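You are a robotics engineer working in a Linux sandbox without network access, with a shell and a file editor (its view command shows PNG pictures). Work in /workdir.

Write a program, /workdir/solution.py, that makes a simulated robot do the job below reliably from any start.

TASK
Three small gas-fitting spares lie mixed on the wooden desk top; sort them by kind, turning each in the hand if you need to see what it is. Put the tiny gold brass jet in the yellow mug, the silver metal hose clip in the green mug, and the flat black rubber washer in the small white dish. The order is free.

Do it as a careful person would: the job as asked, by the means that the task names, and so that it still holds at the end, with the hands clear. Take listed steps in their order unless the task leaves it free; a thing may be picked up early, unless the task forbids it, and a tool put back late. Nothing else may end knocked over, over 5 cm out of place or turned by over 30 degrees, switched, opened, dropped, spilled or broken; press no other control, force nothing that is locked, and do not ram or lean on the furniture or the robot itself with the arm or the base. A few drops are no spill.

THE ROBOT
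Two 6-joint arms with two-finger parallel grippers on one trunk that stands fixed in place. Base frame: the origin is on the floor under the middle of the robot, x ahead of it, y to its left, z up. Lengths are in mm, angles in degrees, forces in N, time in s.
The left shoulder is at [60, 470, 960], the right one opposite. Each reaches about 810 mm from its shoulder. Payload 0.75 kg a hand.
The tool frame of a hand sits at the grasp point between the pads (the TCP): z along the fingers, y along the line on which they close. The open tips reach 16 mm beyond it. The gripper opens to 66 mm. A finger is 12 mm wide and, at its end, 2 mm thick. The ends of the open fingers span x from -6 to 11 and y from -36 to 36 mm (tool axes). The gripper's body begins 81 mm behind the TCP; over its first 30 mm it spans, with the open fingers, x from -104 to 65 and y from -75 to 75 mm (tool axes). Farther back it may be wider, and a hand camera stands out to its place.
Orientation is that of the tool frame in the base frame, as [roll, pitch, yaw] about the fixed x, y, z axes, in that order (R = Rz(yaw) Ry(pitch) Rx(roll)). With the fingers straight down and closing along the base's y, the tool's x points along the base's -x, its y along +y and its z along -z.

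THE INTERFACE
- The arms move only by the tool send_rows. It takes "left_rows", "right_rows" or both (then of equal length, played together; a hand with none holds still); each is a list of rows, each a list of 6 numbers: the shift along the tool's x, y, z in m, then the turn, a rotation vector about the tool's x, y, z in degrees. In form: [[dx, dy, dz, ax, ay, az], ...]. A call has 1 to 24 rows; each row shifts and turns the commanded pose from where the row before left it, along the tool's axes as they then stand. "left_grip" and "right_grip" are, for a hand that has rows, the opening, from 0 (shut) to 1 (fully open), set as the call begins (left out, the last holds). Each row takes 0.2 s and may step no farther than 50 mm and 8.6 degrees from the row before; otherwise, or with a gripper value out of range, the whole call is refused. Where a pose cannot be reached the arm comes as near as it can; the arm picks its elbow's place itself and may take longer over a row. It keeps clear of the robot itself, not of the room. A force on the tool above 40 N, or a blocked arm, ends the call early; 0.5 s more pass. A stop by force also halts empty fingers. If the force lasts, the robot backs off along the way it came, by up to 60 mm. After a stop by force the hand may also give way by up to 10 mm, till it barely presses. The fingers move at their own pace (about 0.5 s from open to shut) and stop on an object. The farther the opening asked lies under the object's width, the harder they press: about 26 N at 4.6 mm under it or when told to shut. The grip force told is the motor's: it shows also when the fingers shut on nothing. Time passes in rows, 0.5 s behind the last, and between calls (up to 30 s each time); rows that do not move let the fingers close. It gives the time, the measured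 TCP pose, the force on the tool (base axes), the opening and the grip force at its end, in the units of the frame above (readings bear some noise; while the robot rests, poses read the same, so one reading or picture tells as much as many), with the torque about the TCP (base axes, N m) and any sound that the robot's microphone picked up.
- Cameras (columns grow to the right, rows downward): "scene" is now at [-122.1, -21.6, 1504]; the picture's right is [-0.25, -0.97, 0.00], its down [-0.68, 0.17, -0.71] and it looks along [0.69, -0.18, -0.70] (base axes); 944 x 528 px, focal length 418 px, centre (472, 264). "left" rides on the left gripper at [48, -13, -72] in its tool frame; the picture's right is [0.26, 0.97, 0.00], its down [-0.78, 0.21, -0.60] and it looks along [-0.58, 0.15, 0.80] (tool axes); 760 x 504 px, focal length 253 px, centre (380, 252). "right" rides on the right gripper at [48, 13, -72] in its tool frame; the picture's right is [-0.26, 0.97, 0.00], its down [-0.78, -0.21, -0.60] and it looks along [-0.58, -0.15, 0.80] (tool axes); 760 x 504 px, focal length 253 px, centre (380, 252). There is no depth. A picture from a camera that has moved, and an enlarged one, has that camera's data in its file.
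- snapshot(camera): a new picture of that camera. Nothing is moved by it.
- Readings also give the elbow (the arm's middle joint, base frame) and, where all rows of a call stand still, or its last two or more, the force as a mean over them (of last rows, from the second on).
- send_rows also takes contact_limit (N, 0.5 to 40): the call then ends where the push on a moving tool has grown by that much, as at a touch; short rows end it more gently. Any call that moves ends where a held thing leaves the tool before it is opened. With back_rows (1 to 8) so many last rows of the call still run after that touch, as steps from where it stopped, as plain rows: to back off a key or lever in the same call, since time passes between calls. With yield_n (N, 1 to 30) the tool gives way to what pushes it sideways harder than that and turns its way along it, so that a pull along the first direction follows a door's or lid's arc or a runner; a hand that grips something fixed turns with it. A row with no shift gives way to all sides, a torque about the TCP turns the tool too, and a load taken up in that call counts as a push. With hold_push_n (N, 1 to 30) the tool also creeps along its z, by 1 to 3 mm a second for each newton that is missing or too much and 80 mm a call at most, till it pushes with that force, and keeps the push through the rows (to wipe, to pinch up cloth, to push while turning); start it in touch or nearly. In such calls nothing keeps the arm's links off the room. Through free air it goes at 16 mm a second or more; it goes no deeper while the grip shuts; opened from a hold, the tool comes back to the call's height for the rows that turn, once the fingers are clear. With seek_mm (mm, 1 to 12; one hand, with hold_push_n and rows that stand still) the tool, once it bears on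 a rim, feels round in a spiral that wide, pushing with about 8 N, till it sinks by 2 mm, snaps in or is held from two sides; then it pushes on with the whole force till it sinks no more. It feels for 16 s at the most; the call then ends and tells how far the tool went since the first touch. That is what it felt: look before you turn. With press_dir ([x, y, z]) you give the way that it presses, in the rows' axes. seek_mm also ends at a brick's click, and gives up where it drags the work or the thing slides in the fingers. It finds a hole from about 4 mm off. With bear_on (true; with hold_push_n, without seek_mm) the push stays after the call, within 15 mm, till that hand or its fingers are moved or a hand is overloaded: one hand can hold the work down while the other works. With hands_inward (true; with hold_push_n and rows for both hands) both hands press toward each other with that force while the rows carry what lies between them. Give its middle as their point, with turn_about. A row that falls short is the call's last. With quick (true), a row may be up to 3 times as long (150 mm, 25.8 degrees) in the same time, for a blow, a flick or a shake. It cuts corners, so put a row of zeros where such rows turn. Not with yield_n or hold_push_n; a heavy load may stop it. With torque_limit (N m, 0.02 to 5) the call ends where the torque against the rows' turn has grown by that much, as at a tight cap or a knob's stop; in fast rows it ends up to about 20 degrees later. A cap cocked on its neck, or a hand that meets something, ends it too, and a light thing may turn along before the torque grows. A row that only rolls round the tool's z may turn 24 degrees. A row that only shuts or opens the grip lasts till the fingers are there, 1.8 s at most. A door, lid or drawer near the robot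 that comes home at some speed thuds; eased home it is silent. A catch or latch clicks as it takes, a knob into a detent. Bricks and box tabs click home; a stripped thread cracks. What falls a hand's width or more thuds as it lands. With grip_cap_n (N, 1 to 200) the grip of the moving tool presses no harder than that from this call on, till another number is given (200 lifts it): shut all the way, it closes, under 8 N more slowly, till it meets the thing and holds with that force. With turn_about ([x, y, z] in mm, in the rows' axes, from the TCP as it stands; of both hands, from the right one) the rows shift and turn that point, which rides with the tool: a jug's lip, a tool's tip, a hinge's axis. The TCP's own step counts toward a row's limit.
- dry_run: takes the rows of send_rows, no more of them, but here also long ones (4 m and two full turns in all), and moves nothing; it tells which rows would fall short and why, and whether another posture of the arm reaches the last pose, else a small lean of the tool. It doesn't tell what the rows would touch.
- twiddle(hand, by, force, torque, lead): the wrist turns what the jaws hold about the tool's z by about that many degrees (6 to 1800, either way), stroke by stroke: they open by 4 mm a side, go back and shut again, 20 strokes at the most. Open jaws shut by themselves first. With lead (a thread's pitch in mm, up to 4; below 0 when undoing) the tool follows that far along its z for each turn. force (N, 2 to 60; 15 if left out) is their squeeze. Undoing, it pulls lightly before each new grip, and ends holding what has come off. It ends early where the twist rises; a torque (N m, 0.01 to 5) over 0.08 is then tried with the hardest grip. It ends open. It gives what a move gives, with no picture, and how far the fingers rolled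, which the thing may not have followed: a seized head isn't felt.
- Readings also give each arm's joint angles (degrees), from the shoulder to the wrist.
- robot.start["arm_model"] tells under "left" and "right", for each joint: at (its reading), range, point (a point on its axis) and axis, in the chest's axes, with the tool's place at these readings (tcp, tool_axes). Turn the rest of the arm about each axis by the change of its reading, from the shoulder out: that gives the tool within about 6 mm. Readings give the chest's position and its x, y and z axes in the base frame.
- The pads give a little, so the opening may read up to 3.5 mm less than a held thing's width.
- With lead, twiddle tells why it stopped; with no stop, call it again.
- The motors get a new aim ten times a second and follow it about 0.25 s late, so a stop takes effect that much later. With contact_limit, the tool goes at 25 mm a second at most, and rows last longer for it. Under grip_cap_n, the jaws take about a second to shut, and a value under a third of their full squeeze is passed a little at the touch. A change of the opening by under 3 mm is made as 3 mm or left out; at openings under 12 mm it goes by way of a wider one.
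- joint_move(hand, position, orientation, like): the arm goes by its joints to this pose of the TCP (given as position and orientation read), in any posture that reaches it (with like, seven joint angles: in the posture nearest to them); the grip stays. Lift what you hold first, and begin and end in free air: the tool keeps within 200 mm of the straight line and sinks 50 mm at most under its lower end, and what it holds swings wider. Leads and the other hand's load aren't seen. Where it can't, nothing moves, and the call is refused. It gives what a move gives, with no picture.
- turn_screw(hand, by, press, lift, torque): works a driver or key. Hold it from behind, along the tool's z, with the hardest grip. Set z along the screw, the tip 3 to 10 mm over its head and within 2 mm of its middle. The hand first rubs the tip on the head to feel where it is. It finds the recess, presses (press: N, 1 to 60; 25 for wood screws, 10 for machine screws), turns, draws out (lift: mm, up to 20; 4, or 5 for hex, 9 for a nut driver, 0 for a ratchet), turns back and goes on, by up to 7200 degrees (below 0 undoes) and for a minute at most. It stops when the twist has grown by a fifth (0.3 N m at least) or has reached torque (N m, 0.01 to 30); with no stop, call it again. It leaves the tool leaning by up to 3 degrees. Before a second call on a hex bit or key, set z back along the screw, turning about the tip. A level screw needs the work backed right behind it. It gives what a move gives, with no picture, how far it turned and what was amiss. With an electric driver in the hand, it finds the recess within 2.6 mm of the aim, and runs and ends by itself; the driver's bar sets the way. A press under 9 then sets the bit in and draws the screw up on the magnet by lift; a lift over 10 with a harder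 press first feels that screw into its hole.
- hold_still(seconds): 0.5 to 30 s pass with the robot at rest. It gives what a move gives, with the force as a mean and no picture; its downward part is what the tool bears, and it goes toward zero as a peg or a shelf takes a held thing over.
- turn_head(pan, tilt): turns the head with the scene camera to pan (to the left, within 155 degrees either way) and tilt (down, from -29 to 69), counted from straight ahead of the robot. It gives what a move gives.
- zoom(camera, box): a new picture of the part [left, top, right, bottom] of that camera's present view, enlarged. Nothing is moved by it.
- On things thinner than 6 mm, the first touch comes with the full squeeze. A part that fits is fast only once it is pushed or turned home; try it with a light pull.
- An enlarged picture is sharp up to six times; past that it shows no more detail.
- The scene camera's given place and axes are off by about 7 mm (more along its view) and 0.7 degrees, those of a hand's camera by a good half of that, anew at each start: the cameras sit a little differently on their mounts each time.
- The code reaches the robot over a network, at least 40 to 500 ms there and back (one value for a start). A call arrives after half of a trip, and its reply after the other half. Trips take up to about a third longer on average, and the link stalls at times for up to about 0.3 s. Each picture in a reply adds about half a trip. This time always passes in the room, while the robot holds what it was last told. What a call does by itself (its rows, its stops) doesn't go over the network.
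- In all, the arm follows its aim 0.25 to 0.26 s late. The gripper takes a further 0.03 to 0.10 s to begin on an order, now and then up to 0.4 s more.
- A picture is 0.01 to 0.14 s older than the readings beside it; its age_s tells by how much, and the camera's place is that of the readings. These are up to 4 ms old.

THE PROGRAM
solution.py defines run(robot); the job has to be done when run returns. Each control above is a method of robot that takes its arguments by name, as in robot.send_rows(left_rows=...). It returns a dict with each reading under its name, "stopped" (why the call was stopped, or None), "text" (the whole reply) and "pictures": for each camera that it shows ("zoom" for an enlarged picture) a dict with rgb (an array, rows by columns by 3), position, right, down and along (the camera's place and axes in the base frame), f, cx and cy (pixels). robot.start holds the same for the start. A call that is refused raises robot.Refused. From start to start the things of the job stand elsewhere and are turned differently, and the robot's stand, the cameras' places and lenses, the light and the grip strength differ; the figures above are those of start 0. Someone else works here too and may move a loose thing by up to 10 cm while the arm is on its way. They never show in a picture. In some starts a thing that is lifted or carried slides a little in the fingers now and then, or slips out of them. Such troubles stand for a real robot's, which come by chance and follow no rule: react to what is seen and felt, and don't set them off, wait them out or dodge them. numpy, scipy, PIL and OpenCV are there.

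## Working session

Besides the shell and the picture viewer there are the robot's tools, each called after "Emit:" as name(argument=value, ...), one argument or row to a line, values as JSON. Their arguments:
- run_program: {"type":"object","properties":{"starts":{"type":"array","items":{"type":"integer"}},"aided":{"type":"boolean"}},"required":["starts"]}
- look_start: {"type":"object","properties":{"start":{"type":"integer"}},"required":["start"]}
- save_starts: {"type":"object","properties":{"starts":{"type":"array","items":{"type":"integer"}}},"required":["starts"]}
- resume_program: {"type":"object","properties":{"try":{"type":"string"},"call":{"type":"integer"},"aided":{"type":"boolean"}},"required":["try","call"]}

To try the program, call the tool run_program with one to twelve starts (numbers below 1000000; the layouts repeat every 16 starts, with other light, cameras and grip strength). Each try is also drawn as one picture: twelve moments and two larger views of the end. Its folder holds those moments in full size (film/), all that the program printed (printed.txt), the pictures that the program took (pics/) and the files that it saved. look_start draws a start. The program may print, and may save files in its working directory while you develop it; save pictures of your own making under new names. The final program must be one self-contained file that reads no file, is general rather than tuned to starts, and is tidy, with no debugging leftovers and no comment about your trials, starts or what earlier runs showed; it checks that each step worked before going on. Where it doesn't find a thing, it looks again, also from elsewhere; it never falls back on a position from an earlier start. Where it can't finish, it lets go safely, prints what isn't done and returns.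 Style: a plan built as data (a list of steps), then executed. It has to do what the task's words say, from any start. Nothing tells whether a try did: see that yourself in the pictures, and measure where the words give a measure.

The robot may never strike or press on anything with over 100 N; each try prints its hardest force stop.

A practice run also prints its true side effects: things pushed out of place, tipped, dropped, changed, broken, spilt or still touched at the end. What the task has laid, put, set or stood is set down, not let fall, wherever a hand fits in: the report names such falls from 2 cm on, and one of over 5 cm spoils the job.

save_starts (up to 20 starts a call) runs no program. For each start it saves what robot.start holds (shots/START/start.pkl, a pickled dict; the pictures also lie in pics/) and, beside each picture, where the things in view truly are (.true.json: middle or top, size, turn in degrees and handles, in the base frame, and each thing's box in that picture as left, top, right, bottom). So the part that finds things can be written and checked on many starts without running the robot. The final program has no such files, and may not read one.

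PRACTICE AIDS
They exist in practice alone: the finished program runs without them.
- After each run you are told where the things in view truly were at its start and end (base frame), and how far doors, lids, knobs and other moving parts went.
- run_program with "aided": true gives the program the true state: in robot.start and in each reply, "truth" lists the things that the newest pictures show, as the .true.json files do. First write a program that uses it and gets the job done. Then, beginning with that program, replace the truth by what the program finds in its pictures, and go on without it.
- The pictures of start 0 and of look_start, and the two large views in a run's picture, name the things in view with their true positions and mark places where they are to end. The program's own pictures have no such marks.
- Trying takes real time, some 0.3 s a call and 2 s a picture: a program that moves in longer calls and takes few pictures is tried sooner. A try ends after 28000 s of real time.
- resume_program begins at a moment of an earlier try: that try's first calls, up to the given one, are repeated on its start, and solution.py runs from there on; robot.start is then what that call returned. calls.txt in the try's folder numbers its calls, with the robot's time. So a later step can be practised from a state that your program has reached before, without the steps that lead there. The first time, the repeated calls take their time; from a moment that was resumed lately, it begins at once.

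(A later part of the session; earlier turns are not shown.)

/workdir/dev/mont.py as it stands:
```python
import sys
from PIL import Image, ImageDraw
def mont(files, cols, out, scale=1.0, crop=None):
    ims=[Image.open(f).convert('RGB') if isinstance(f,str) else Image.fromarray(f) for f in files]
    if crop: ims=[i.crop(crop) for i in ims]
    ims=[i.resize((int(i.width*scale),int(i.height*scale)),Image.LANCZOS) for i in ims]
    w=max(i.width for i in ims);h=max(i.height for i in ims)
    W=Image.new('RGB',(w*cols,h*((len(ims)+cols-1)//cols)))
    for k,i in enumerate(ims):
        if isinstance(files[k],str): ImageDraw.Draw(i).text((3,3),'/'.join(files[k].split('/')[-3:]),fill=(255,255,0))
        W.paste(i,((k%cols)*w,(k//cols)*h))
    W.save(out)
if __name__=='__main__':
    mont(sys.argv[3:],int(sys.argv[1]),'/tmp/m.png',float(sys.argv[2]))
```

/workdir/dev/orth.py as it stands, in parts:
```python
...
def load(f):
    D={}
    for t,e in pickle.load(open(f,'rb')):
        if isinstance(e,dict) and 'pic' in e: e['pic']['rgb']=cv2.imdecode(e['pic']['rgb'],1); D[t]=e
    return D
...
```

View /tmp/m.png

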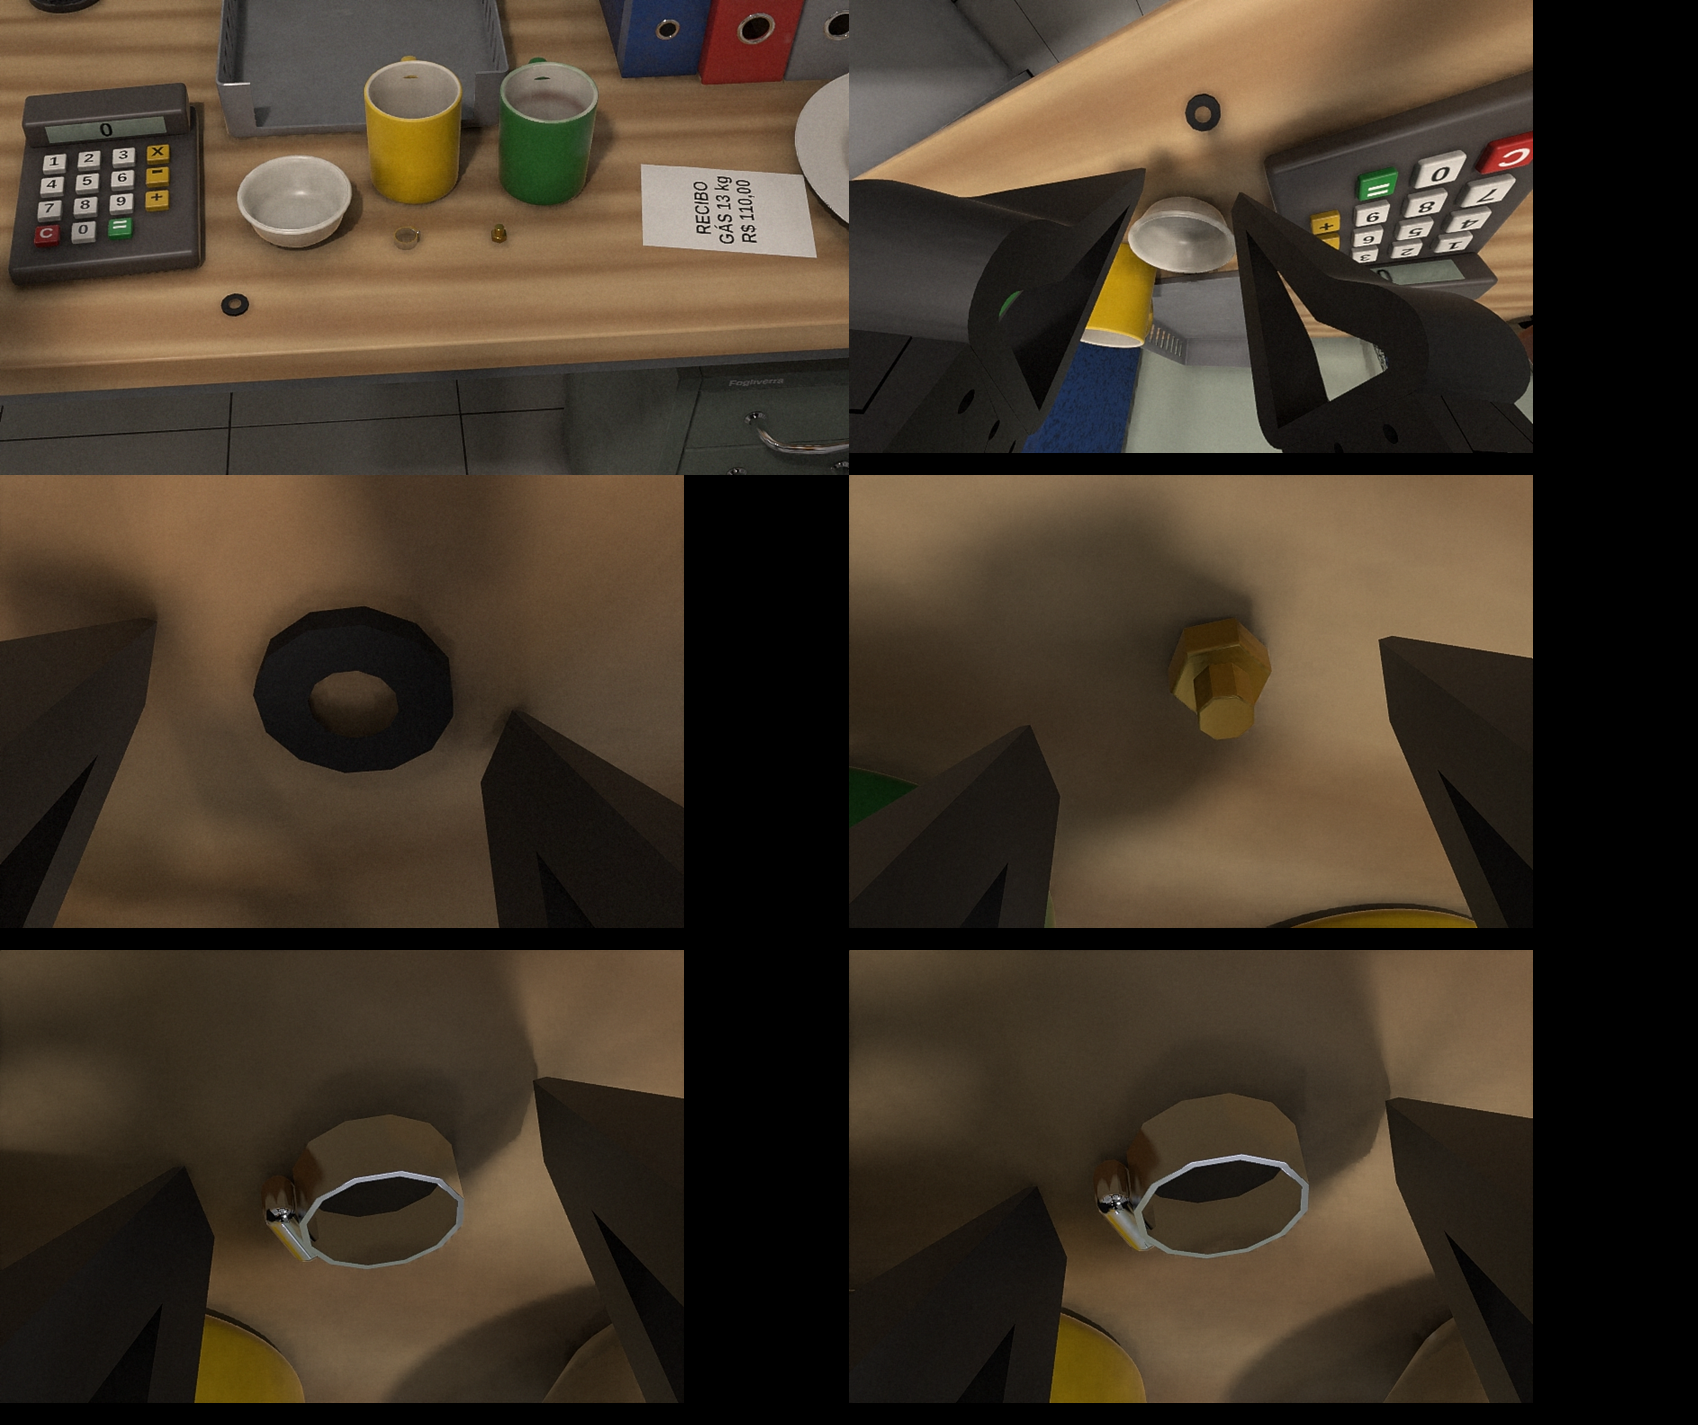

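View /tmp/m2.png

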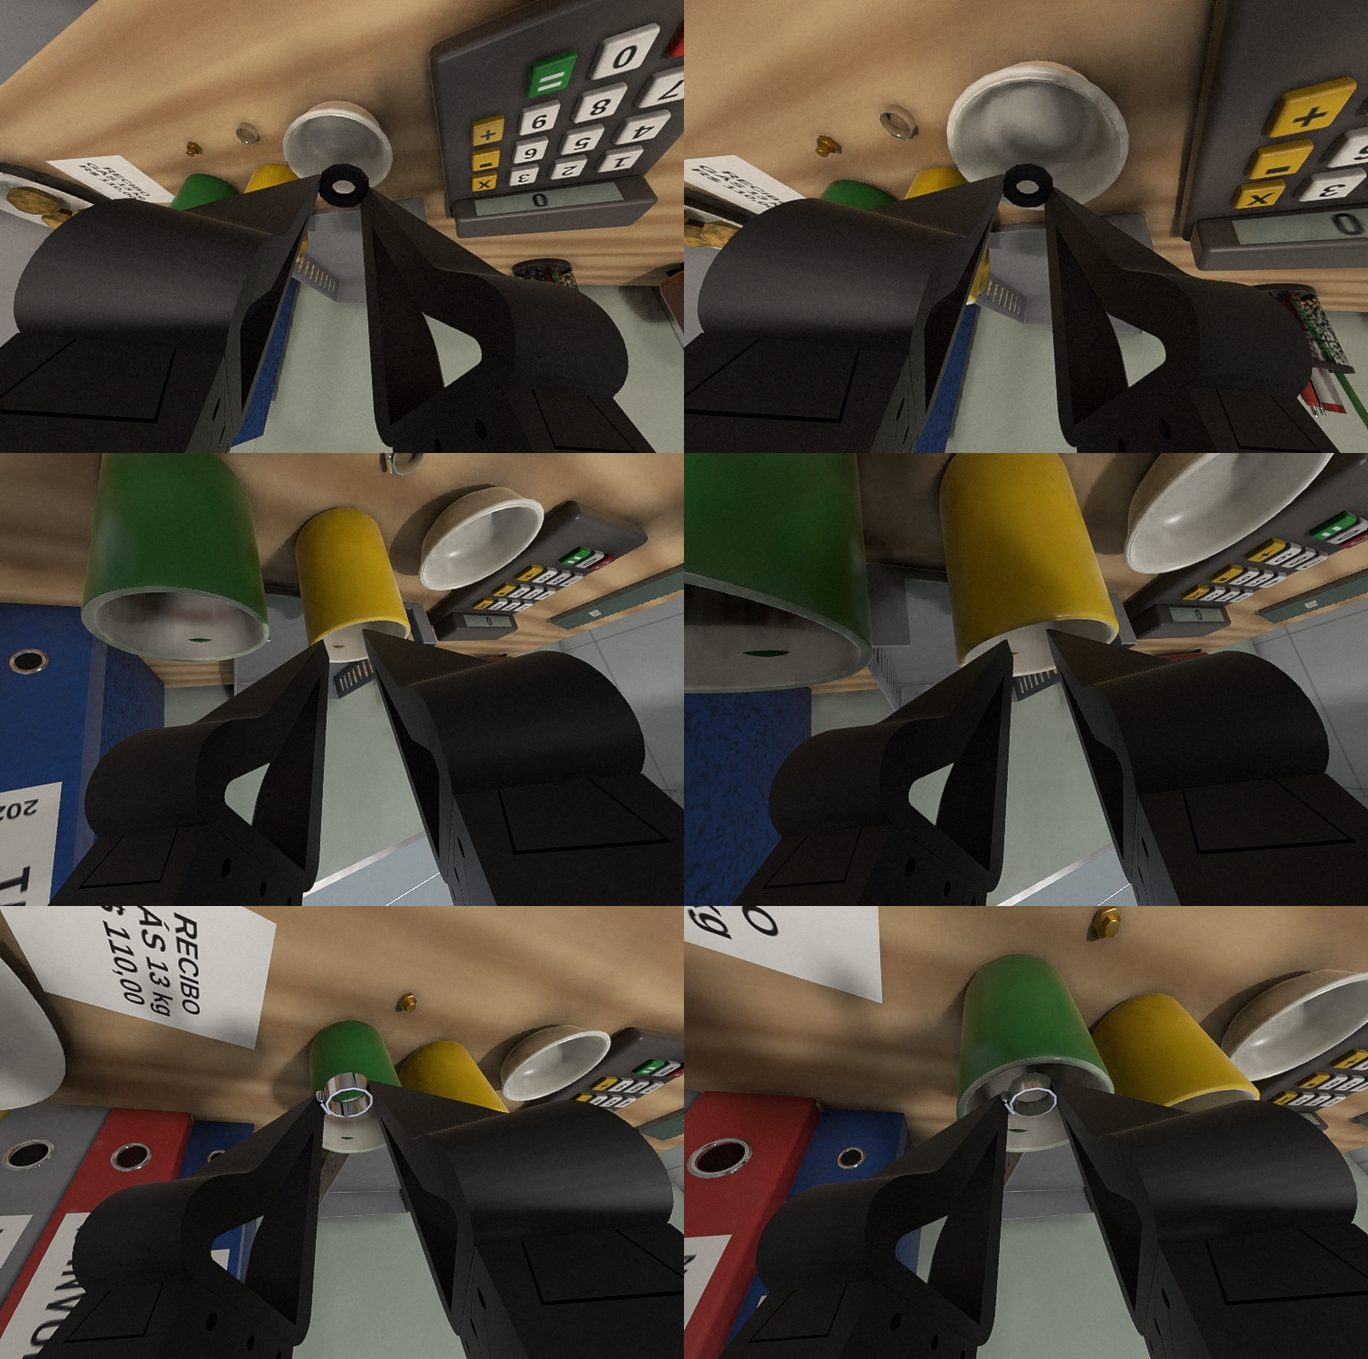

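```bash
cd /workdir; df -h . | tail -1; mkdir -p src; cat > src/a_head.py <<'E'
"""Sort three gas-fitting spares: washer to the dish, jet to the yellow mug, clip to the green mug.

The head camera maps the desk. The hand cameras then measure each thing relative to the fingertips,
because the arm's own readings are too coarse for parts this small. Lengths are in mm, angles in degrees.
"""
from collections import namedtuple

import cv2
import numpy as np
from scipy.spatial.transform import Rotation

# radius, height: outer size. edge: half the width over which its outline is compared.
# sure: the least match at which it counts as seen.
Thing = namedtuple('Thing', 'name radius height edge sure')
WASHER = Thing('rubber washer', 10.8, 3.0, 1.5, 0.55)
JET = Thing('brass jet', 7.0, 13.0, 2.0, 0.35)
CLIP = Thing('hose clip', 9.5, 8.0, 1.3, 0.3)
DISH = Thing('white dish', 44.5, 36.0, 2.0, 0.45)
YELLOW_MUG = Thing('yellow mug', 39.0, 95.0, 2.0, 0.55)
GREEN_MUG = Thing('green mug', 39.0, 95.0, 2.0, 0.55)
MUGS = (YELLOW_MUG, GREEN_MUG)
VESSELS = (DISH,) + MUGS
HOMES = {WASHER: DISH, JET: YELLOW_MUG, CLIP: GREEN_MUG}

DESK_HEIGHT = 800.0
WORK_AREA = np.array([[330.0, -380.0], [740.0, 290.0]])
DISH_FLOOR = 5.5
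MUG_WALL = 4.0
UP = np.array([0.0, 0.0, 1.0])


class Setback(Exception):
    """A step did not work; the desk has to be looked at anew."""


# ---------------------------------------------------------------- geometry

def unit(vectors):
    return vectors / (np.linalg.norm(vectors, axis=-1, keepdims=True) + 1e-9)


def apart(a, b):
    """Horizontal distance between places."""
    return np.linalg.norm(np.asarray(a)[..., :2] - np.asarray(b)[..., :2], axis=-1)


def heading(azimuth):
    angle = np.radians(azimuth)
    return np.stack([np.cos(angle), np.sin(angle), np.zeros_like(angle)], -1)


def rotation(vector):
    return cv2.Rodrigues(np.radians(np.asarray(vector, float)))[0]


def rotation_vector(matrix):
    return Rotation.from_matrix(matrix).as_rotvec(degrees=True)


def grid(low, high, step, z):
    x, y = np.meshgrid(np.arange(low[0], high[0], step), np.arange(low[1], high[1], step), indexing='ij')
    return np.dstack([x, y, np.full_like(x, z)])


def ramp(values, low, high):
    return np.clip((values - low) / (high - low), 0, 1)


def maximise(score, start, spread, rounds=10, count=240):
    """Cross-entropy search. score rates a whole array of trials at once."""
    random = np.random.default_rng(0)
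    mean = best = np.array(start, float)
    root = np.diag(spread)
    for _ in range(rounds):
        trials = mean + random.standard_normal((count, len(mean))) @ root
        trials[0] = best
        values = score(trials)
        elite = trials[np.argsort(-values)[:count // 8]]
        steps = elite - mean
        root = np.linalg.cholesky(steps.T @ steps / len(steps) + 1e-8 * np.eye(len(mean))).T
        best, mean = elite[0], elite.mean(0)
    return best, float(values.max())


E
cat > src/b_vision.py <<'E'
# ---------------------------------------------------------------- seeing

class View:
    """A picture with its camera. Samples that fall outside it or on the fingers are NaN."""

    def __init__(self, picture):
        self.place = np.array(picture['position'], float)
        self.axes = np.array([picture['right'], picture['down'], picture['along']], float)
        self.focal = float(picture['f'])
        self.centre = np.array([picture['cx'], picture['cy']], float) - 0.5
        self.rgb = np.asarray(picture['rgb'], np.float32)[..., :3]
        self.hidden = np.zeros(self.rgb.shape[:2], np.uint8)
        red, green, blue = cv2.split(np.log(cv2.blur(self.rgb, (5, 5))[::4, ::4] + 8))
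        warm, gold = red - green, green - blue
        wood = (warm > 0.08) & (warm < 0.45) & (gold > 0.15) & (gold < 0.65)
        self.wood_tint = (np.median(warm[wood]), np.median(gold[wood])) if wood.mean() > 0.05 else (0.2, 0.33)

    def pixels(self, points):
        local = (points - self.place) @ self.axes.T
        depth = np.maximum(local[..., 2:], 1e-3)
        return np.clip(local[..., :2] / depth * self.focal + self.centre, -2e4, 2e4)

    def scale(self, points):
        """Pixels per mm at these points."""
        return self.focal / np.maximum((points - self.place) @ self.axes[2], 20)

    def hide(self, points, margin):
        hull = cv2.convexHull(self.pixels(points).astype(np.int32))
        cv2.fillConvexPoly(self.hidden, hull, 1)
        cv2.polylines(self.hidden, [hull], True, 1, max(1, int(2 * margin * self.scale(points[0]))))

    def colours(self, blur):
        """Log colours, with their red-green and green-blue differences counted from those of the wood."""
        light = np.log(cv2.GaussianBlur(self.rgb, (0, 0), max(blur, 0.5)) + 8)
        light[self.hidden > 0] = np.nan
        red, green, blue = cv2.split(light)
        return light, red - green - float(self.wood_tint[0]), green - blue - float(self.wood_tint[1])

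    def sample(self, image, pixels):
        flat = pixels.reshape(len(pixels), -1, 2).astype(np.float32)
        values = cv2.remap(image, flat, None, cv2.INTER_LINEAR, borderValue=(np.nan,) * 4)
        return values.reshape(pixels.shape[:-1] + image.shape[2:])

    def across(self, image, curves, offsets):
        """For each offset, samples that far outside the curves, which run anticlockwise as seen."""
        pixels = self.pixels(curves).astype(np.float32)
        along = np.gradient(pixels, axis=1)
        outward = unit(along[..., ::-1] * np.float32([-1, 1])) * self.scale(curves)[..., None].astype(np.float32)
        return [self.sample(image, pixels + np.float32(offset) * outward) for offset in offsets]


def woodiness(warm, gold):
    return ramp(warm, -0.12, -0.06) * ramp(gold, -0.22, -0.14) * ramp(gold, 0.45, 0.3)


def mug_colour(mug, warm, gold):
    if mug == YELLOW_MUG:
        return ramp(gold, 0.45, 0.95) * ramp(warm, -0.35, -0.2)
    return ramp(warm, -0.3, -0.55) * ramp(gold, -0.2, 0.0)


def seen_mean(values, least=0.6):
    """Mean over what is in view; it counts for less where under this share is."""
    seen = np.isfinite(values)
    return np.where(seen, values, 0).sum(1) / np.maximum(seen.sum(1), least * values.shape[1])


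def around(view, poses, radius, angle, height):
    """Points round upright things. A pose is the foot's middle and two tilts; angle 0 faces the camera."""
    foot = poses[:, None, :3]
    tilt = np.radians(poses[:, None, 3:5])
    axis = unit(np.concatenate([tilt, np.ones_like(tilt[..., :1])], -1))
    side = unit(np.cross(axis, view.place - foot))
    front = np.cross(side, axis)
    parts = (radius * np.cos(angle), radius * np.sin(angle), height + 0 * angle)
    return foot + sum(part[..., None] * way for part, way in zip(parts, (front, side, axis)))


def circle(count):
    return (np.arange(count) + 0.5) * 2 * np.pi / count


def match_mug(view, mug, colours, edge):
    colour = mug_colour(mug, *colours[1:])
    arc, rise = np.linspace(-0.9, 0.9, 12), np.linspace(0.06, 0.94, 10)

    def score(poses):
        limb = np.arccos(np.minimum(mug.radius / apart(poses, view.place), 0.9))[:, None]
        lines = [(limb * arc, 0.5), (limb + 0 * rise, rise * mug.height),
                 (-limb * arc, mug.height - 0.5), (-limb + 0 * rise, rise[::-1] * mug.height)]
        steps = []
        for angle, height in lines:
            deep, inner, outer = view.across(colour, around(view, poses, mug.radius, angle, height),
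                                             (-3 * edge, -edge, edge))
            steps.append(0.3 * deep + 0.7 * inner - outer)
        return seen_mean(np.hstack(steps))
    return score


def match_dish(view, dish, colours, edge):
    light, warm, gold = colours
    blue = np.ascontiguousarray(light[..., 2])
    white = ramp(warm, -0.05, -0.11) * ramp(warm, -0.4, -0.3) * ramp(gold, 0.1, -0.05)

    def score(poses):
        inner, outer = view.across(blue, around(view, poses, dish.radius, circle(40), dish.height), (-edge, edge))
        inside = around(view, poses, dish.radius * np.tile([0.4, 0.8], 12), circle(24), dish.height)
        rim = seen_mean(np.clip((inner - outer) / 0.5, -0.5, 1))
        return rim * ramp(seen_mean(view.sample(white, view.pixels(inside)), 0.4), 0.2, 0.8)
    return score


def match_washer(view, washer, colours, edge):
    red = np.ascontiguousarray(colours[0][..., 0])
    angle = circle(36)
    height = np.where(np.cos(angle) > 0.1, 0, washer.height)

    def score(poses):
        inner, outer = view.across(red, around(view, poses, washer.radius, angle, height), (-edge, edge))
        face = view.sample(red, view.pixels(around(view, poses, 8.0, circle(8), washer.height)))
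        hole = view.sample(red, view.pixels(poses[:, None, :3] + UP * washer.height / 2))
        outline = seen_mean(np.tanh((outer - inner) / 0.7), 0.75)
        return outline * (0.5 + 0.5 * ramp(seen_mean(hole - face), 0.0, 0.3))
    return score


def match_jet(view, jet, colours, edge):
    _, warm, gold = colours
    brass = ramp(gold, 0.1, 0.45) * ramp(warm, -0.3, -0.15)
    wood = woodiness(warm, gold)
    ring = np.stack([np.cos(circle(16)), np.sin(circle(16))], -1)

    def score(poses):
        middle = poses[:, None, :3] + UP * 0.41 * jet.height
        pixel, size = view.pixels(middle), view.scale(middle)[..., None] * jet.radius
        body = sum(seen_mean(view.sample(brass, pixel + ring * size * part)) for part in (0.25, 0.55, 0.8, 1.05)) / 4
        beyond = pixel + ring * size * 1.8
        alone = 1 - 2 * seen_mean(view.sample(brass, beyond))
        return body * np.maximum(alone, 0) * ramp(seen_mean(view.sample(wood, beyond)), -0.3, 0.5)
    return score


def match_clip(view, clip, colours, edge):
    """Polished metal takes any colour, so its rim is sought as a thin line that differs from both its sides."""
    light = colours[0]
    wood = woodiness(*colours[1:])

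    def line(poses, radius):
        curves = around(view, poses, radius, circle(28), clip.height)
        inner, middle, outer = view.across(light, curves, (-edge, 0, edge))
        strength = np.sqrt(np.maximum(((middle - inner) * (middle - outer)).sum(-1), 0))
        return seen_mean(strength / (strength + 0.15), 0.75)

    def score(poses):
        beyond = view.pixels(around(view, poses, 2 * clip.radius, circle(16), clip.height / 2))
        contrast = line(poses, clip.radius) - 0.7 * line(poses, 1.9 * clip.radius)
        return contrast * ramp(seen_mean(view.sample(wood, beyond)), -0.3, 0.6)
    return score


MATCHERS = {WASHER: match_washer, JET: match_jet, CLIP: match_clip,
            DISH: match_dish, YELLOW_MUG: match_mug, GREEN_MUG: match_mug}
Sighting = namedtuple('Sighting', 'place axis match')


def matcher(view, thing, near, edge):
    return MATCHERS[thing](view, thing, view.colours(0.35 * edge * view.scale(near)), edge)


def search(view, thing, places, step):
    """The best match for a thing that stands on or between these places, which lie a step apart."""
    pixels = view.pixels(places + UP * thing.height / 2)
    margin = view.scale(places)[:, None] * thing.radius
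    places = places[((pixels > -margin) & (pixels < view.hidden.shape[::-1] + margin)).all(1)]
    if not len(places):
        return Sighting(None, UP, 0.0)
    near = np.median(places, 0)
    coarse, fine = matcher(view, thing, near, max(step, thing.edge)), matcher(view, thing, near, thing.edge)
    poses = np.hstack([places, np.zeros((len(places), 2))])
    values = np.hstack([coarse(poses[first:first + 4000]) for first in range(0, len(poses), 4000)])
    found = []
    for _ in range(4):
        start = poses[np.argmax(values)]
        values[apart(poses, start) < thing.radius] = -1
        shift, match = maximise(lambda shifts: fine(start + np.pad(shifts, ((0, 0), (0, 3)))),
                                [0, 0], [step, step], rounds=5, count=64)
        found.append(Sighting(start[:3] + [*shift, 0], UP, match))
    return max(found, key=lambda sighting: sighting.match)


def measure(view, thing, place, tilt=4.0):
    """Fit distance and tilt as well, from the thing's known size and shape."""
    ray = unit(place - view.place)
    pose, size = np.r_[place, 0, 0], thing.radius / 40
    for edge, spread in ((2.0, 1.0), (0.6, 0.3)):
        score = matcher(view, thing, place, thing.edge * edge)

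        def poses(trials):
            return pose + trials[:, :5] + trials[:, 5:] * np.r_[ray, 0, 0]

        def rate(trials):
            trial = poses(trials)
            return score(trial) - 0.01 * (trial[:, 3:] ** 2).sum(1) / tilt ** 2

        best, _ = maximise(rate, np.zeros(6), spread * np.array([3 * size] * 3 + [tilt / 2] * 2 + [10]), rounds=14)
        pose = poses(best[None])[0]
    match = float(matcher(view, thing, place, thing.edge)(pose[None])[0])
    return Sighting(pose[:3], unit(np.r_[np.radians(pose[3:]), 1]), match)


def handle_direction(view, mug, place):
    """The way in which the handle points, judged by what shows of it beside the body."""
    body = np.zeros(view.hidden.shape, np.float32)
    rims = np.vstack([place + heading(np.arange(0, 360, 10.0)) * (mug.radius + 2) + UP * z for z in (0, mug.height)])
    cv2.fillConvexPoly(body, cv2.convexHull(view.pixels(rims).astype(np.int32)), 1)
    evidence = (mug_colour(mug, *view.colours(0.7)[1:]) - 0.3) * (1 - body)
    ways = heading(np.arange(0, 360, 6.0))
    bow = np.linspace(-1.4, 1.4, 15)[:, None]
    loops = place + ways[:, None] * (mug.radius + 33 * np.cos(bow)) + UP * (52 + 27 * np.sin(bow))
    return ways[np.argmax(np.nansum(view.sample(evidence, view.pixels(loops)), 1))]


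E
cat > dev/t1.py <<'E'
import sys,time; sys.path.insert(0,'dev')
from orth import load, mont
exec(open('src/a_head.py').read()+open('src/b_vision.py').read())
np.set_printoptions(precision=1,suppress=True,linewidth=150)
def truth(T):
    o={};m=[]
    for t in T:
        c=np.array(t['centre'])
        if t['name']=='mug':
            y=np.radians(t['yaw']);m.append((c-19*np.array([np.cos(y),np.sin(y),0]),t['yaw']))
        for k,n in ((WASHER,'gas washer'),(JET,'brass jet'),(CLIP,'hose clip'),(DISH,'small dish')):
            if t['name']==n:o[k]=c
    m.sort(key=lambda m:-m[0][1])
    if len(m)==2:o[YELLOW_MUG],o[GREEN_MUG]=m[0][0],m[1][0];o['h']=(m[0][1],m[1][1])
    return o
if __name__=='__main__':
  for f in ('runs/006_start1/log.pkl','runs/006_start11/log.pkl'):
    D=load(f);e=D['scenezoom'];v=View(e['pic']);T=truth(e['truth']);print(v.wood_tint,T['h'])
    for th in VESSELS+tuple(HOMES):
        t=time.time();step=5 if th in VESSELS else 1.3 if th==CLIP else 2
        P=grid(*WORK_AREA,step,800).reshape(-1,3)
        s=search(v,th,P,step);t=time.time()-t
        s2=search(v,th,P[apart(P,s.place)>th.radius*1.5+10],step)
        print(th.name,s.place,(s.place-T[th])[:2],'%.2f'%s.match,'second %.2f'%s2.match,s2.place,'%.1fs'%t)
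        if th in VESSELS:
            m=measure(v,th,s.place,.5);print('    ',m.place,m.match)
        if th in MUGS:
            h=handle_direction(v,th,s.place);print('    handle',np.degrees(np.arctan2(h[1],h[0])))
E
python3 dev/t1.py
```

```text
/dev/vda        252G  1.7G   80G   2% /
(np.float32(0.20604658), np.float32(0.31954813)) (0.0, 172.0)
white dish [ 582.5 -172.5  800. ] [  39.5 -252.5] 0.88 second 0.76 [664.  -43.2 800. ] 0.1s
     [ 610.5 -179.2  773.8] 0.9381304740905761
yellow mug [597.  -41.8 800. ] [ 8.  -1.8] 0.46 second 0.40 [593. -40. 800.] 0.1s
     [652.3 -43.2 746.2] 0.7635167728770863
    handle 0.0
green mug [ 520.2 -161.9  800. ] [ 4.4 -4.2] 0.38 second 0.10 [486.2 221.2 800. ] 0.1s
     [ 604.8 -177.2  708.3] 0.5765325372869318
    handle 0.0
rubber washer [471.  111.7 800. ] [ 3.  -1.3] 0.95 second 0.34 [577.6 279.1 800. ] 0.4s
brass jet [570.1 178.9 800. ] [148.1 266.9] 0.79 second 0.72 [424.3 -89.  800. ] 0.1s
hose clip [488.6 -69.2 800. ] [ 4.6 -1.2] 0.61 second 0.55 [464.7 110.5 800. ] 1.5s
(np.float32(0.23750567), np.float32(0.32644224)) (0.0, 0.0)
white dish [ 704.  -178.8  800. ] [ 115.  -239.8] 0.95 second 0.73 [714.6 -59.9 800. ] 0.1s
     [ 736.2 -185.3  775.3] 0.9742044448852539
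yellow mug [643.8 -52.  800. ] [  4.8 -12. ] 0.50 second 0.48 [644.6 -52.5 800. ] 0.1s
     [687.8 -56.2 761.4] 0.748166864568537
    handle 0.0
green mug [ 634.6 -160.7  800. ] [  5.6 -10.7] 0.43 second 0.24 [ 642.1 -167.2  800. ] 0.1s
     [ 680.8 -173.3  758.6] 0.6643781661987305
    handle 0.0
rubber washer [501.4  95.4 800. ] [  1.4 -14.6] 0.96 second 0.30 [ 691.6 -109.8  800. ] 0.4s
brass jet [ 560.2 -119.2  800. ] [  0.2 -14.2] 0.74 second 0.71 [618.2 163.6 800. ] 0.1s
hose clip [495.5  94.5 800. ] [-65.5 122.5] 0.61 second 0.33 [562.5 -41.9 800. ] 1.5s
```

```bash
cd /workdir; cat > dev/t2.py <<'E'
import sys; sys.path.insert(0,'dev')
from t1 import *
def draw(im,v,th,place,axis=UP,k=1,o=(0,0),col=(255,0,255)):
    pose=np.r_[place,np.degrees(axis[:2])][None]
    for h in ((0,th.height) if th!=DISH else (th.height,)):
        P=v.pixels(around(v,pose,th.radius,circle(60),h))[0]
        for p in P: cv2.circle(im,tuple(((p+.5-o)*k).astype(int).tolist()),1,col,-1)
if __name__=='__main__':
  ims=[]
  for f in ('runs/006_start1/log.pkl','runs/006_start11/log.pkl'):
    D=load(f);e=D['scenezoom'];v=View(e['pic']);T=truth(e['truth'])
    w=search(v,WASHER,grid(*WORK_AREA,2,800).reshape(-1,3),2);off=w.place-np.r_[T[WASHER][:2],800]
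    o=np.array([230,40]);im=cv2.resize(e['pic']['rgb'][40:400,230:700],None,fx=2,fy=2,interpolation=cv2.INTER_CUBIC)
    for th in VESSELS: draw(im,v,th,np.r_[T[th][:2],800]+off,k=2,o=o)
    ims.append(im)
  mont(ims,2,'/tmp/m.png')
E
python3 dev/t2.py
```

```text
(no output)
```

View /tmp/m.png

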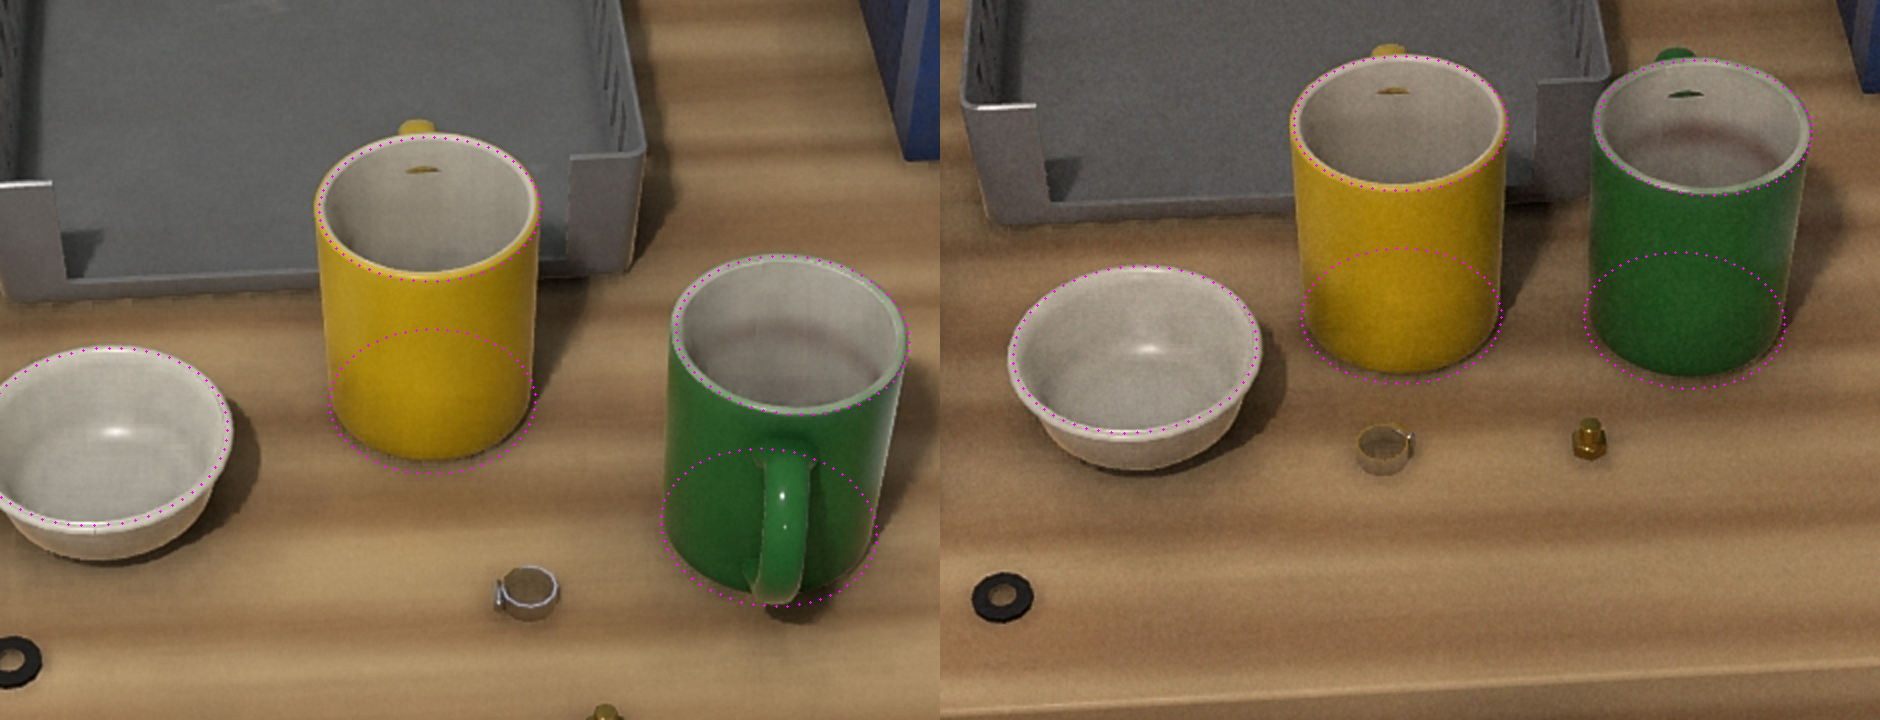

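```bash
cd /workdir; cat > dev/t3.py <<'E'
import sys,pickle; sys.path.insert(0,'dev')
from t1 import *
for r in ('002','003','004','005'):
    L=pickle.load(open(f'runs/{r}_start0/log.pkl','rb'))
    print(r,[t for t,_ in L][:40])
E
python3 dev/t3.py; ls runs/003_start0/pics | head -50
```

```text
002 ['scene', 'zoom', 'front1', 'front1h', 'front0.3', 'front0.3h', 'front0', 'front0h', 'side1', 'side1h', 'side0.3', 'side0.3h', 'side0', 'side0h', 'z1000', 'z950', 'z900', 'z870', 'z850', 'hz']
003 ['front1', 'front0.2', 'front0', 'side1', 'side0.2', 'side0', 'tips1', 'tips0.6', 'tips0.3', 'tips0']
004 ['h70', 'h40', 'h20', 'touch', 'held', 'held', 'mug', 'mug', 'mug', 'mug', 'mug']
005 ['h70', 'h40', 'h20', 'touch', 'held', 'held', 'mug', 'mug', 'mug', 'mug']
000_left.json
000_left.png
000_right.json
000_right.png
000_scene.json
000_scene.png
005_zoom.json
005_zoom.png
007_zoom.json
007_zoom.png
010_zoom.json
010_zoom.png
012_zoom.json
012_zoom.png
015_zoom.json
015_zoom.png
017_zoom.json
017_zoom.png
022_zoom.json
022_zoom.png
024_zoom.json
024_zoom.png
027_zoom.json
027_zoom.png
029_zoom.json
029_zoom.png
```

```bash
cd /workdir; cat > dev/t3.py <<'E'
import sys,pickle; sys.path.insert(0,'dev')
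from t1 import *
L=dict(pickle.load(open(f'runs/002_start0/log.pkl','rb')))
c=list(L['zoom']['pictures'].values())[0]
v=View(c)
s=search(v,GREEN_MUG,grid(*WORK_AREA,5,800).reshape(-1,3),5);print(s)
P0=s.place-[4,0,0]
Y,Z=np.meshgrid(np.arange(90,-60,-.25),np.arange(130,-40,-.25))
P=P0+np.dstack([0*Y,Y,Z])
im=np.nan_to_num(v.sample(v.rgb,v.pixels(P))).astype(np.uint8).copy()
for y in range(-50,91,10): cv2.line(im,((90-y)*4,0),((90-y)*4,680),(255,255,255) if y else (255,0,0),1)
for z in range(0,101,10): cv2.line(im,(0,(130-z)*4),(600,(130-z)*4),(255,255,255) if z else (255,0,0),1)
mont([im,c['rgb']],2,'/tmp/m.png')
E
python3 dev/t3.py
```

```text
Sighting(place=array([ 570.7, -169.3,  800. ]), axis=array([0., 0., 1.]), match=0.43262711438265716)
```

View /tmp/m.png

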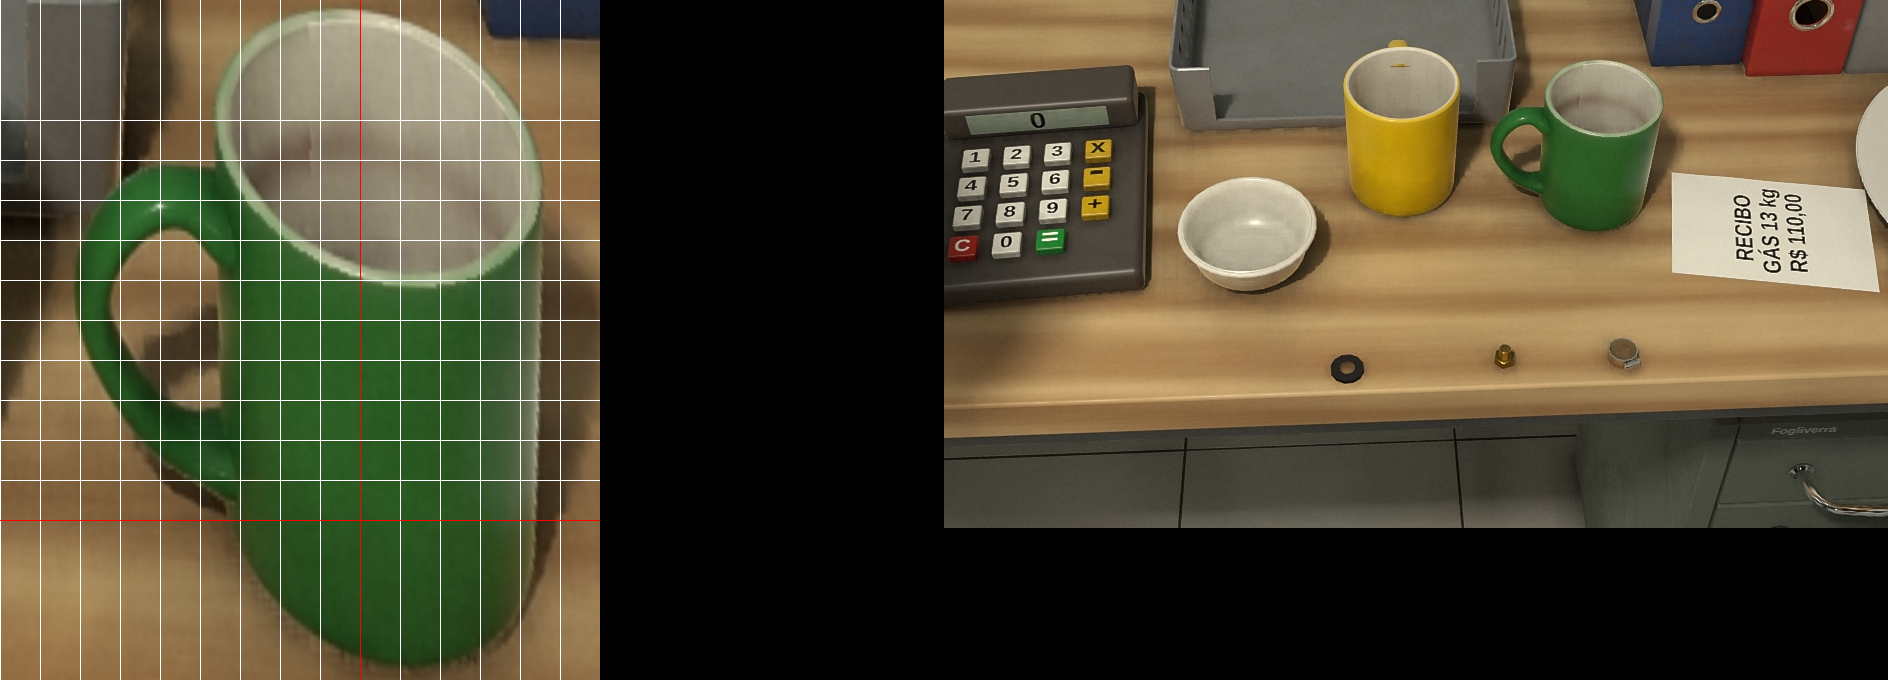

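```bash
cd /workdir; python3 - <<'E'
s=open('src/b_vision.py').read()
s=s.replace('''        lines = [(limb * arc, 0.5), (limb + 0 * rise, rise * mug.height),
                 (-limb * arc, mug.height - 0.5), (-limb + 0 * rise, rise[::-1] * mug.height)]
        steps = []
        for angle, height in lines:
            deep, inner, outer = view.across(colour, around(view, poses, mug.radius, angle, height),
                                             (-3 * edge, -edge, edge))
''','''        lines = [(limb * arc, PP[2]), (limb + 0 * rise, rise), (-limb * arc, PP[3]), (-limb + 0 * rise, rise[::-1])]
        steps = []
        for angle, height in lines:
            curves = around(view, poses, np.interp(height, [PP[2],12,95],[PP[0],PP[1],39]), angle, height)
            deep, inner, outer = view.across(colour, curves, (-3 * edge, -edge, edge))
''').replace("np.linspace(0.06, 0.94, 10)","np.linspace(12, mug.height - 6, 10)")
s=s.replace('''    rims = np.vstack([place + heading(np.arange(0, 360, 10.0)) * (mug.radius + 2) + UP * z for z in (0, mug.height)])
''','''    ways = heading(np.arange(0, 360, 6.0))
    rims = np.vstack([place + ways * (radius + 1) + UP * z for z, radius in MUG_PROFILE])
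''').replace('''    ways = heading(np.arange(0, 360, 6.0))
    bow = np.linspace(-1.4, 1.4, 15)[:, None]
    loops = place + ways[:, None] * (mug.radius + 33 * np.cos(bow)) + UP * (52 + 27 * np.sin(bow))
''','''    loops = place + ways[:, None] * HANDLE[:, 1:] + UP * HANDLE[:, :1]
''')
open('src/b_vision.py','w').write(s)
s=open('src/a_head.py').read()
s=s.replace("MUG_WALL = 4.0\n","""MUG_WALL = 4.0
# Heights and distances from the mug's axis.
MUG_PROFILE = np.array([[2.5, 35.0], [12.0, 37.5], [95.0, 39.0]])
HANDLE = np.array([[82, 50], [82, 57], [79, 63], [74, 68], [62, 72], [48, 72], [32, 66], [21, 59], [14, 50]], float)
""")
open('src/a_head.py','w').write(s)
E
cat > dev/t4.py <<'E'
import sys,pickle; sys.path.insert(0,'dev')
import t1
from t1 import *
from scipy.optimize import minimize
t1.PP=[35,37.5,2.5,94]
cases=[]
for f in ('runs/006_start1/log.pkl','runs/006_start11/log.pkl'):
    D=load(f);T=truth(D['scenezoom']['truth'])
    for k,ths in (('scenezoom',MUGS),('box brass jet|75|wide',MUGS),('box hose clip|75|wide',[GREEN_MUG])):
        v=View(D[k]['pic'])
        for th in ths:
            s=search(v,th,grid(T[th]-60,T[th]+60,5,800).reshape(-1,3),5);m=measure(v,th,s.place,.7 if k=='scenezoom' else 4)
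            print(k,th.name,(s.place-T[th])[:2],'%.2f'%s.match,m.place-np.r_[T[th][:2],800],np.degrees(m.axis[:2]),'%.2f'%m.match)
            if m.match>.6:cases.append((v,th,np.r_[m.place,np.degrees(m.axis[:2])],k))
S=[matcher(v,th,p[:3],1.0) for v,th,p,k in cases]
def f(x):
    t1.PP=x[:4]
    o=0
    for i,(s,c) in enumerate(zip(S,cases)):
        w=np.array([1,1,0.,0,0]) if c[3]=='scenezoom' else np.array([1,1,1,.5,.5])
        p=c[2].copy()
        if c[3]=='scenezoom':
            r=p[:3]-c[0].place;p[:3]+=r*(800-p[2])/r[2];p[3:]=0
        o+=maximise(lambda t:s(p+t*w),np.zeros(5),np.ones(5),rounds=7,count=100)[1]
    return -o/len(S)
r=minimize(f,[35,37.5,2.5,94],method='Nelder-Mead',options=dict(maxfev=90,initial_simplex=np.array([35,37.5,2.5,94])+np.vstack([np.zeros(4),np.eye(4)])));print(r.x,r.fun,f(np.array([35,37.5,2.5,94])))
E
python3 dev/t4.py
```

```text
scenezoom yellow mug [ 5.4 -0.2] 0.67 [ 43.6  -1.7 -41.3] [0.1 0. ] 0.59
scenezoom green mug [ 4.5 -0.7] 0.55 [ 57.9 -11.8 -54.9] [0.3 0.1] 0.53
box brass jet|75|wide yellow mug [6.6 3.7] 0.59 [ 8.1  6.3 -9. ] [3.9 0.3] 0.67
box brass jet|75|wide green mug [16.3  3.6] 0.02 [ 47.1   5.9 -44.3] [-1.  2.] 0.01
box hose clip|75|wide green mug [0.3 6.6] 0.22 [ 10.9  26.1 -50.9] [ 7.8 -0.4] 0.37
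scenezoom yellow mug [  2.4 -13.7] 0.70 [ 41.  -16.4 -38.9] [0.1 0.2] 0.61
scenezoom green mug [  3.7 -14.1] 0.64 [ 48.3 -23.5 -45.4] [0.4 0.5] 0.59
box brass jet|75|wide yellow mug [1.1 4.8] 0.67 [ 3.6  6.9 -8.9] [4.6 3.4] 0.82
box brass jet|75|wide green mug [4.1 3.9] 0.47 [ 7.2  4.  -8.4] [ 2.7 -0.2] 0.56
box hose clip|75|wide green mug [2.2 4.1] 0.39 [ 21.1  16.4 -34.3] [-5.3 -3.8] 0.58
[34.5 35.5  2.9 96. ] -0.6286938551700477 -0.5782453508088082
```

```bash
cd /workdir; cat > dev/t5.py <<'E'
import sys,pickle; sys.path.insert(0,'dev')
import t1
from t1 import *
t1.PP=[35,37.5,2.5,94]
ims=[]
for f in ('runs/006_start1/log.pkl','runs/006_start11/log.pkl'):
    D=load(f)
    for k,th,b in (('scenezoom',GREEN_MUG,(380,40,760,292)),('box brass jet|75|wide',YELLOW_MUG,(200,0,580,252)),('box hose clip|75|wide',GREEN_MUG,(200,30,580,282))):
        v=View(D[k]['pic']);l,w,g=v.colours(.5)
        a=v.rgb.astype(np.uint8);m=np.dstack([np.clip(-w*255,0,255),np.clip(g*140,0,255),0*w]).astype(np.uint8)
        ims+=[a[b[1]:b[3],b[0]:b[2]],m[b[1]:b[3],b[0]:b[2]]]
mont(ims,4,'/tmp/m.png',1.25)
E
python3 dev/t5.py
```

```text
(no output)
```

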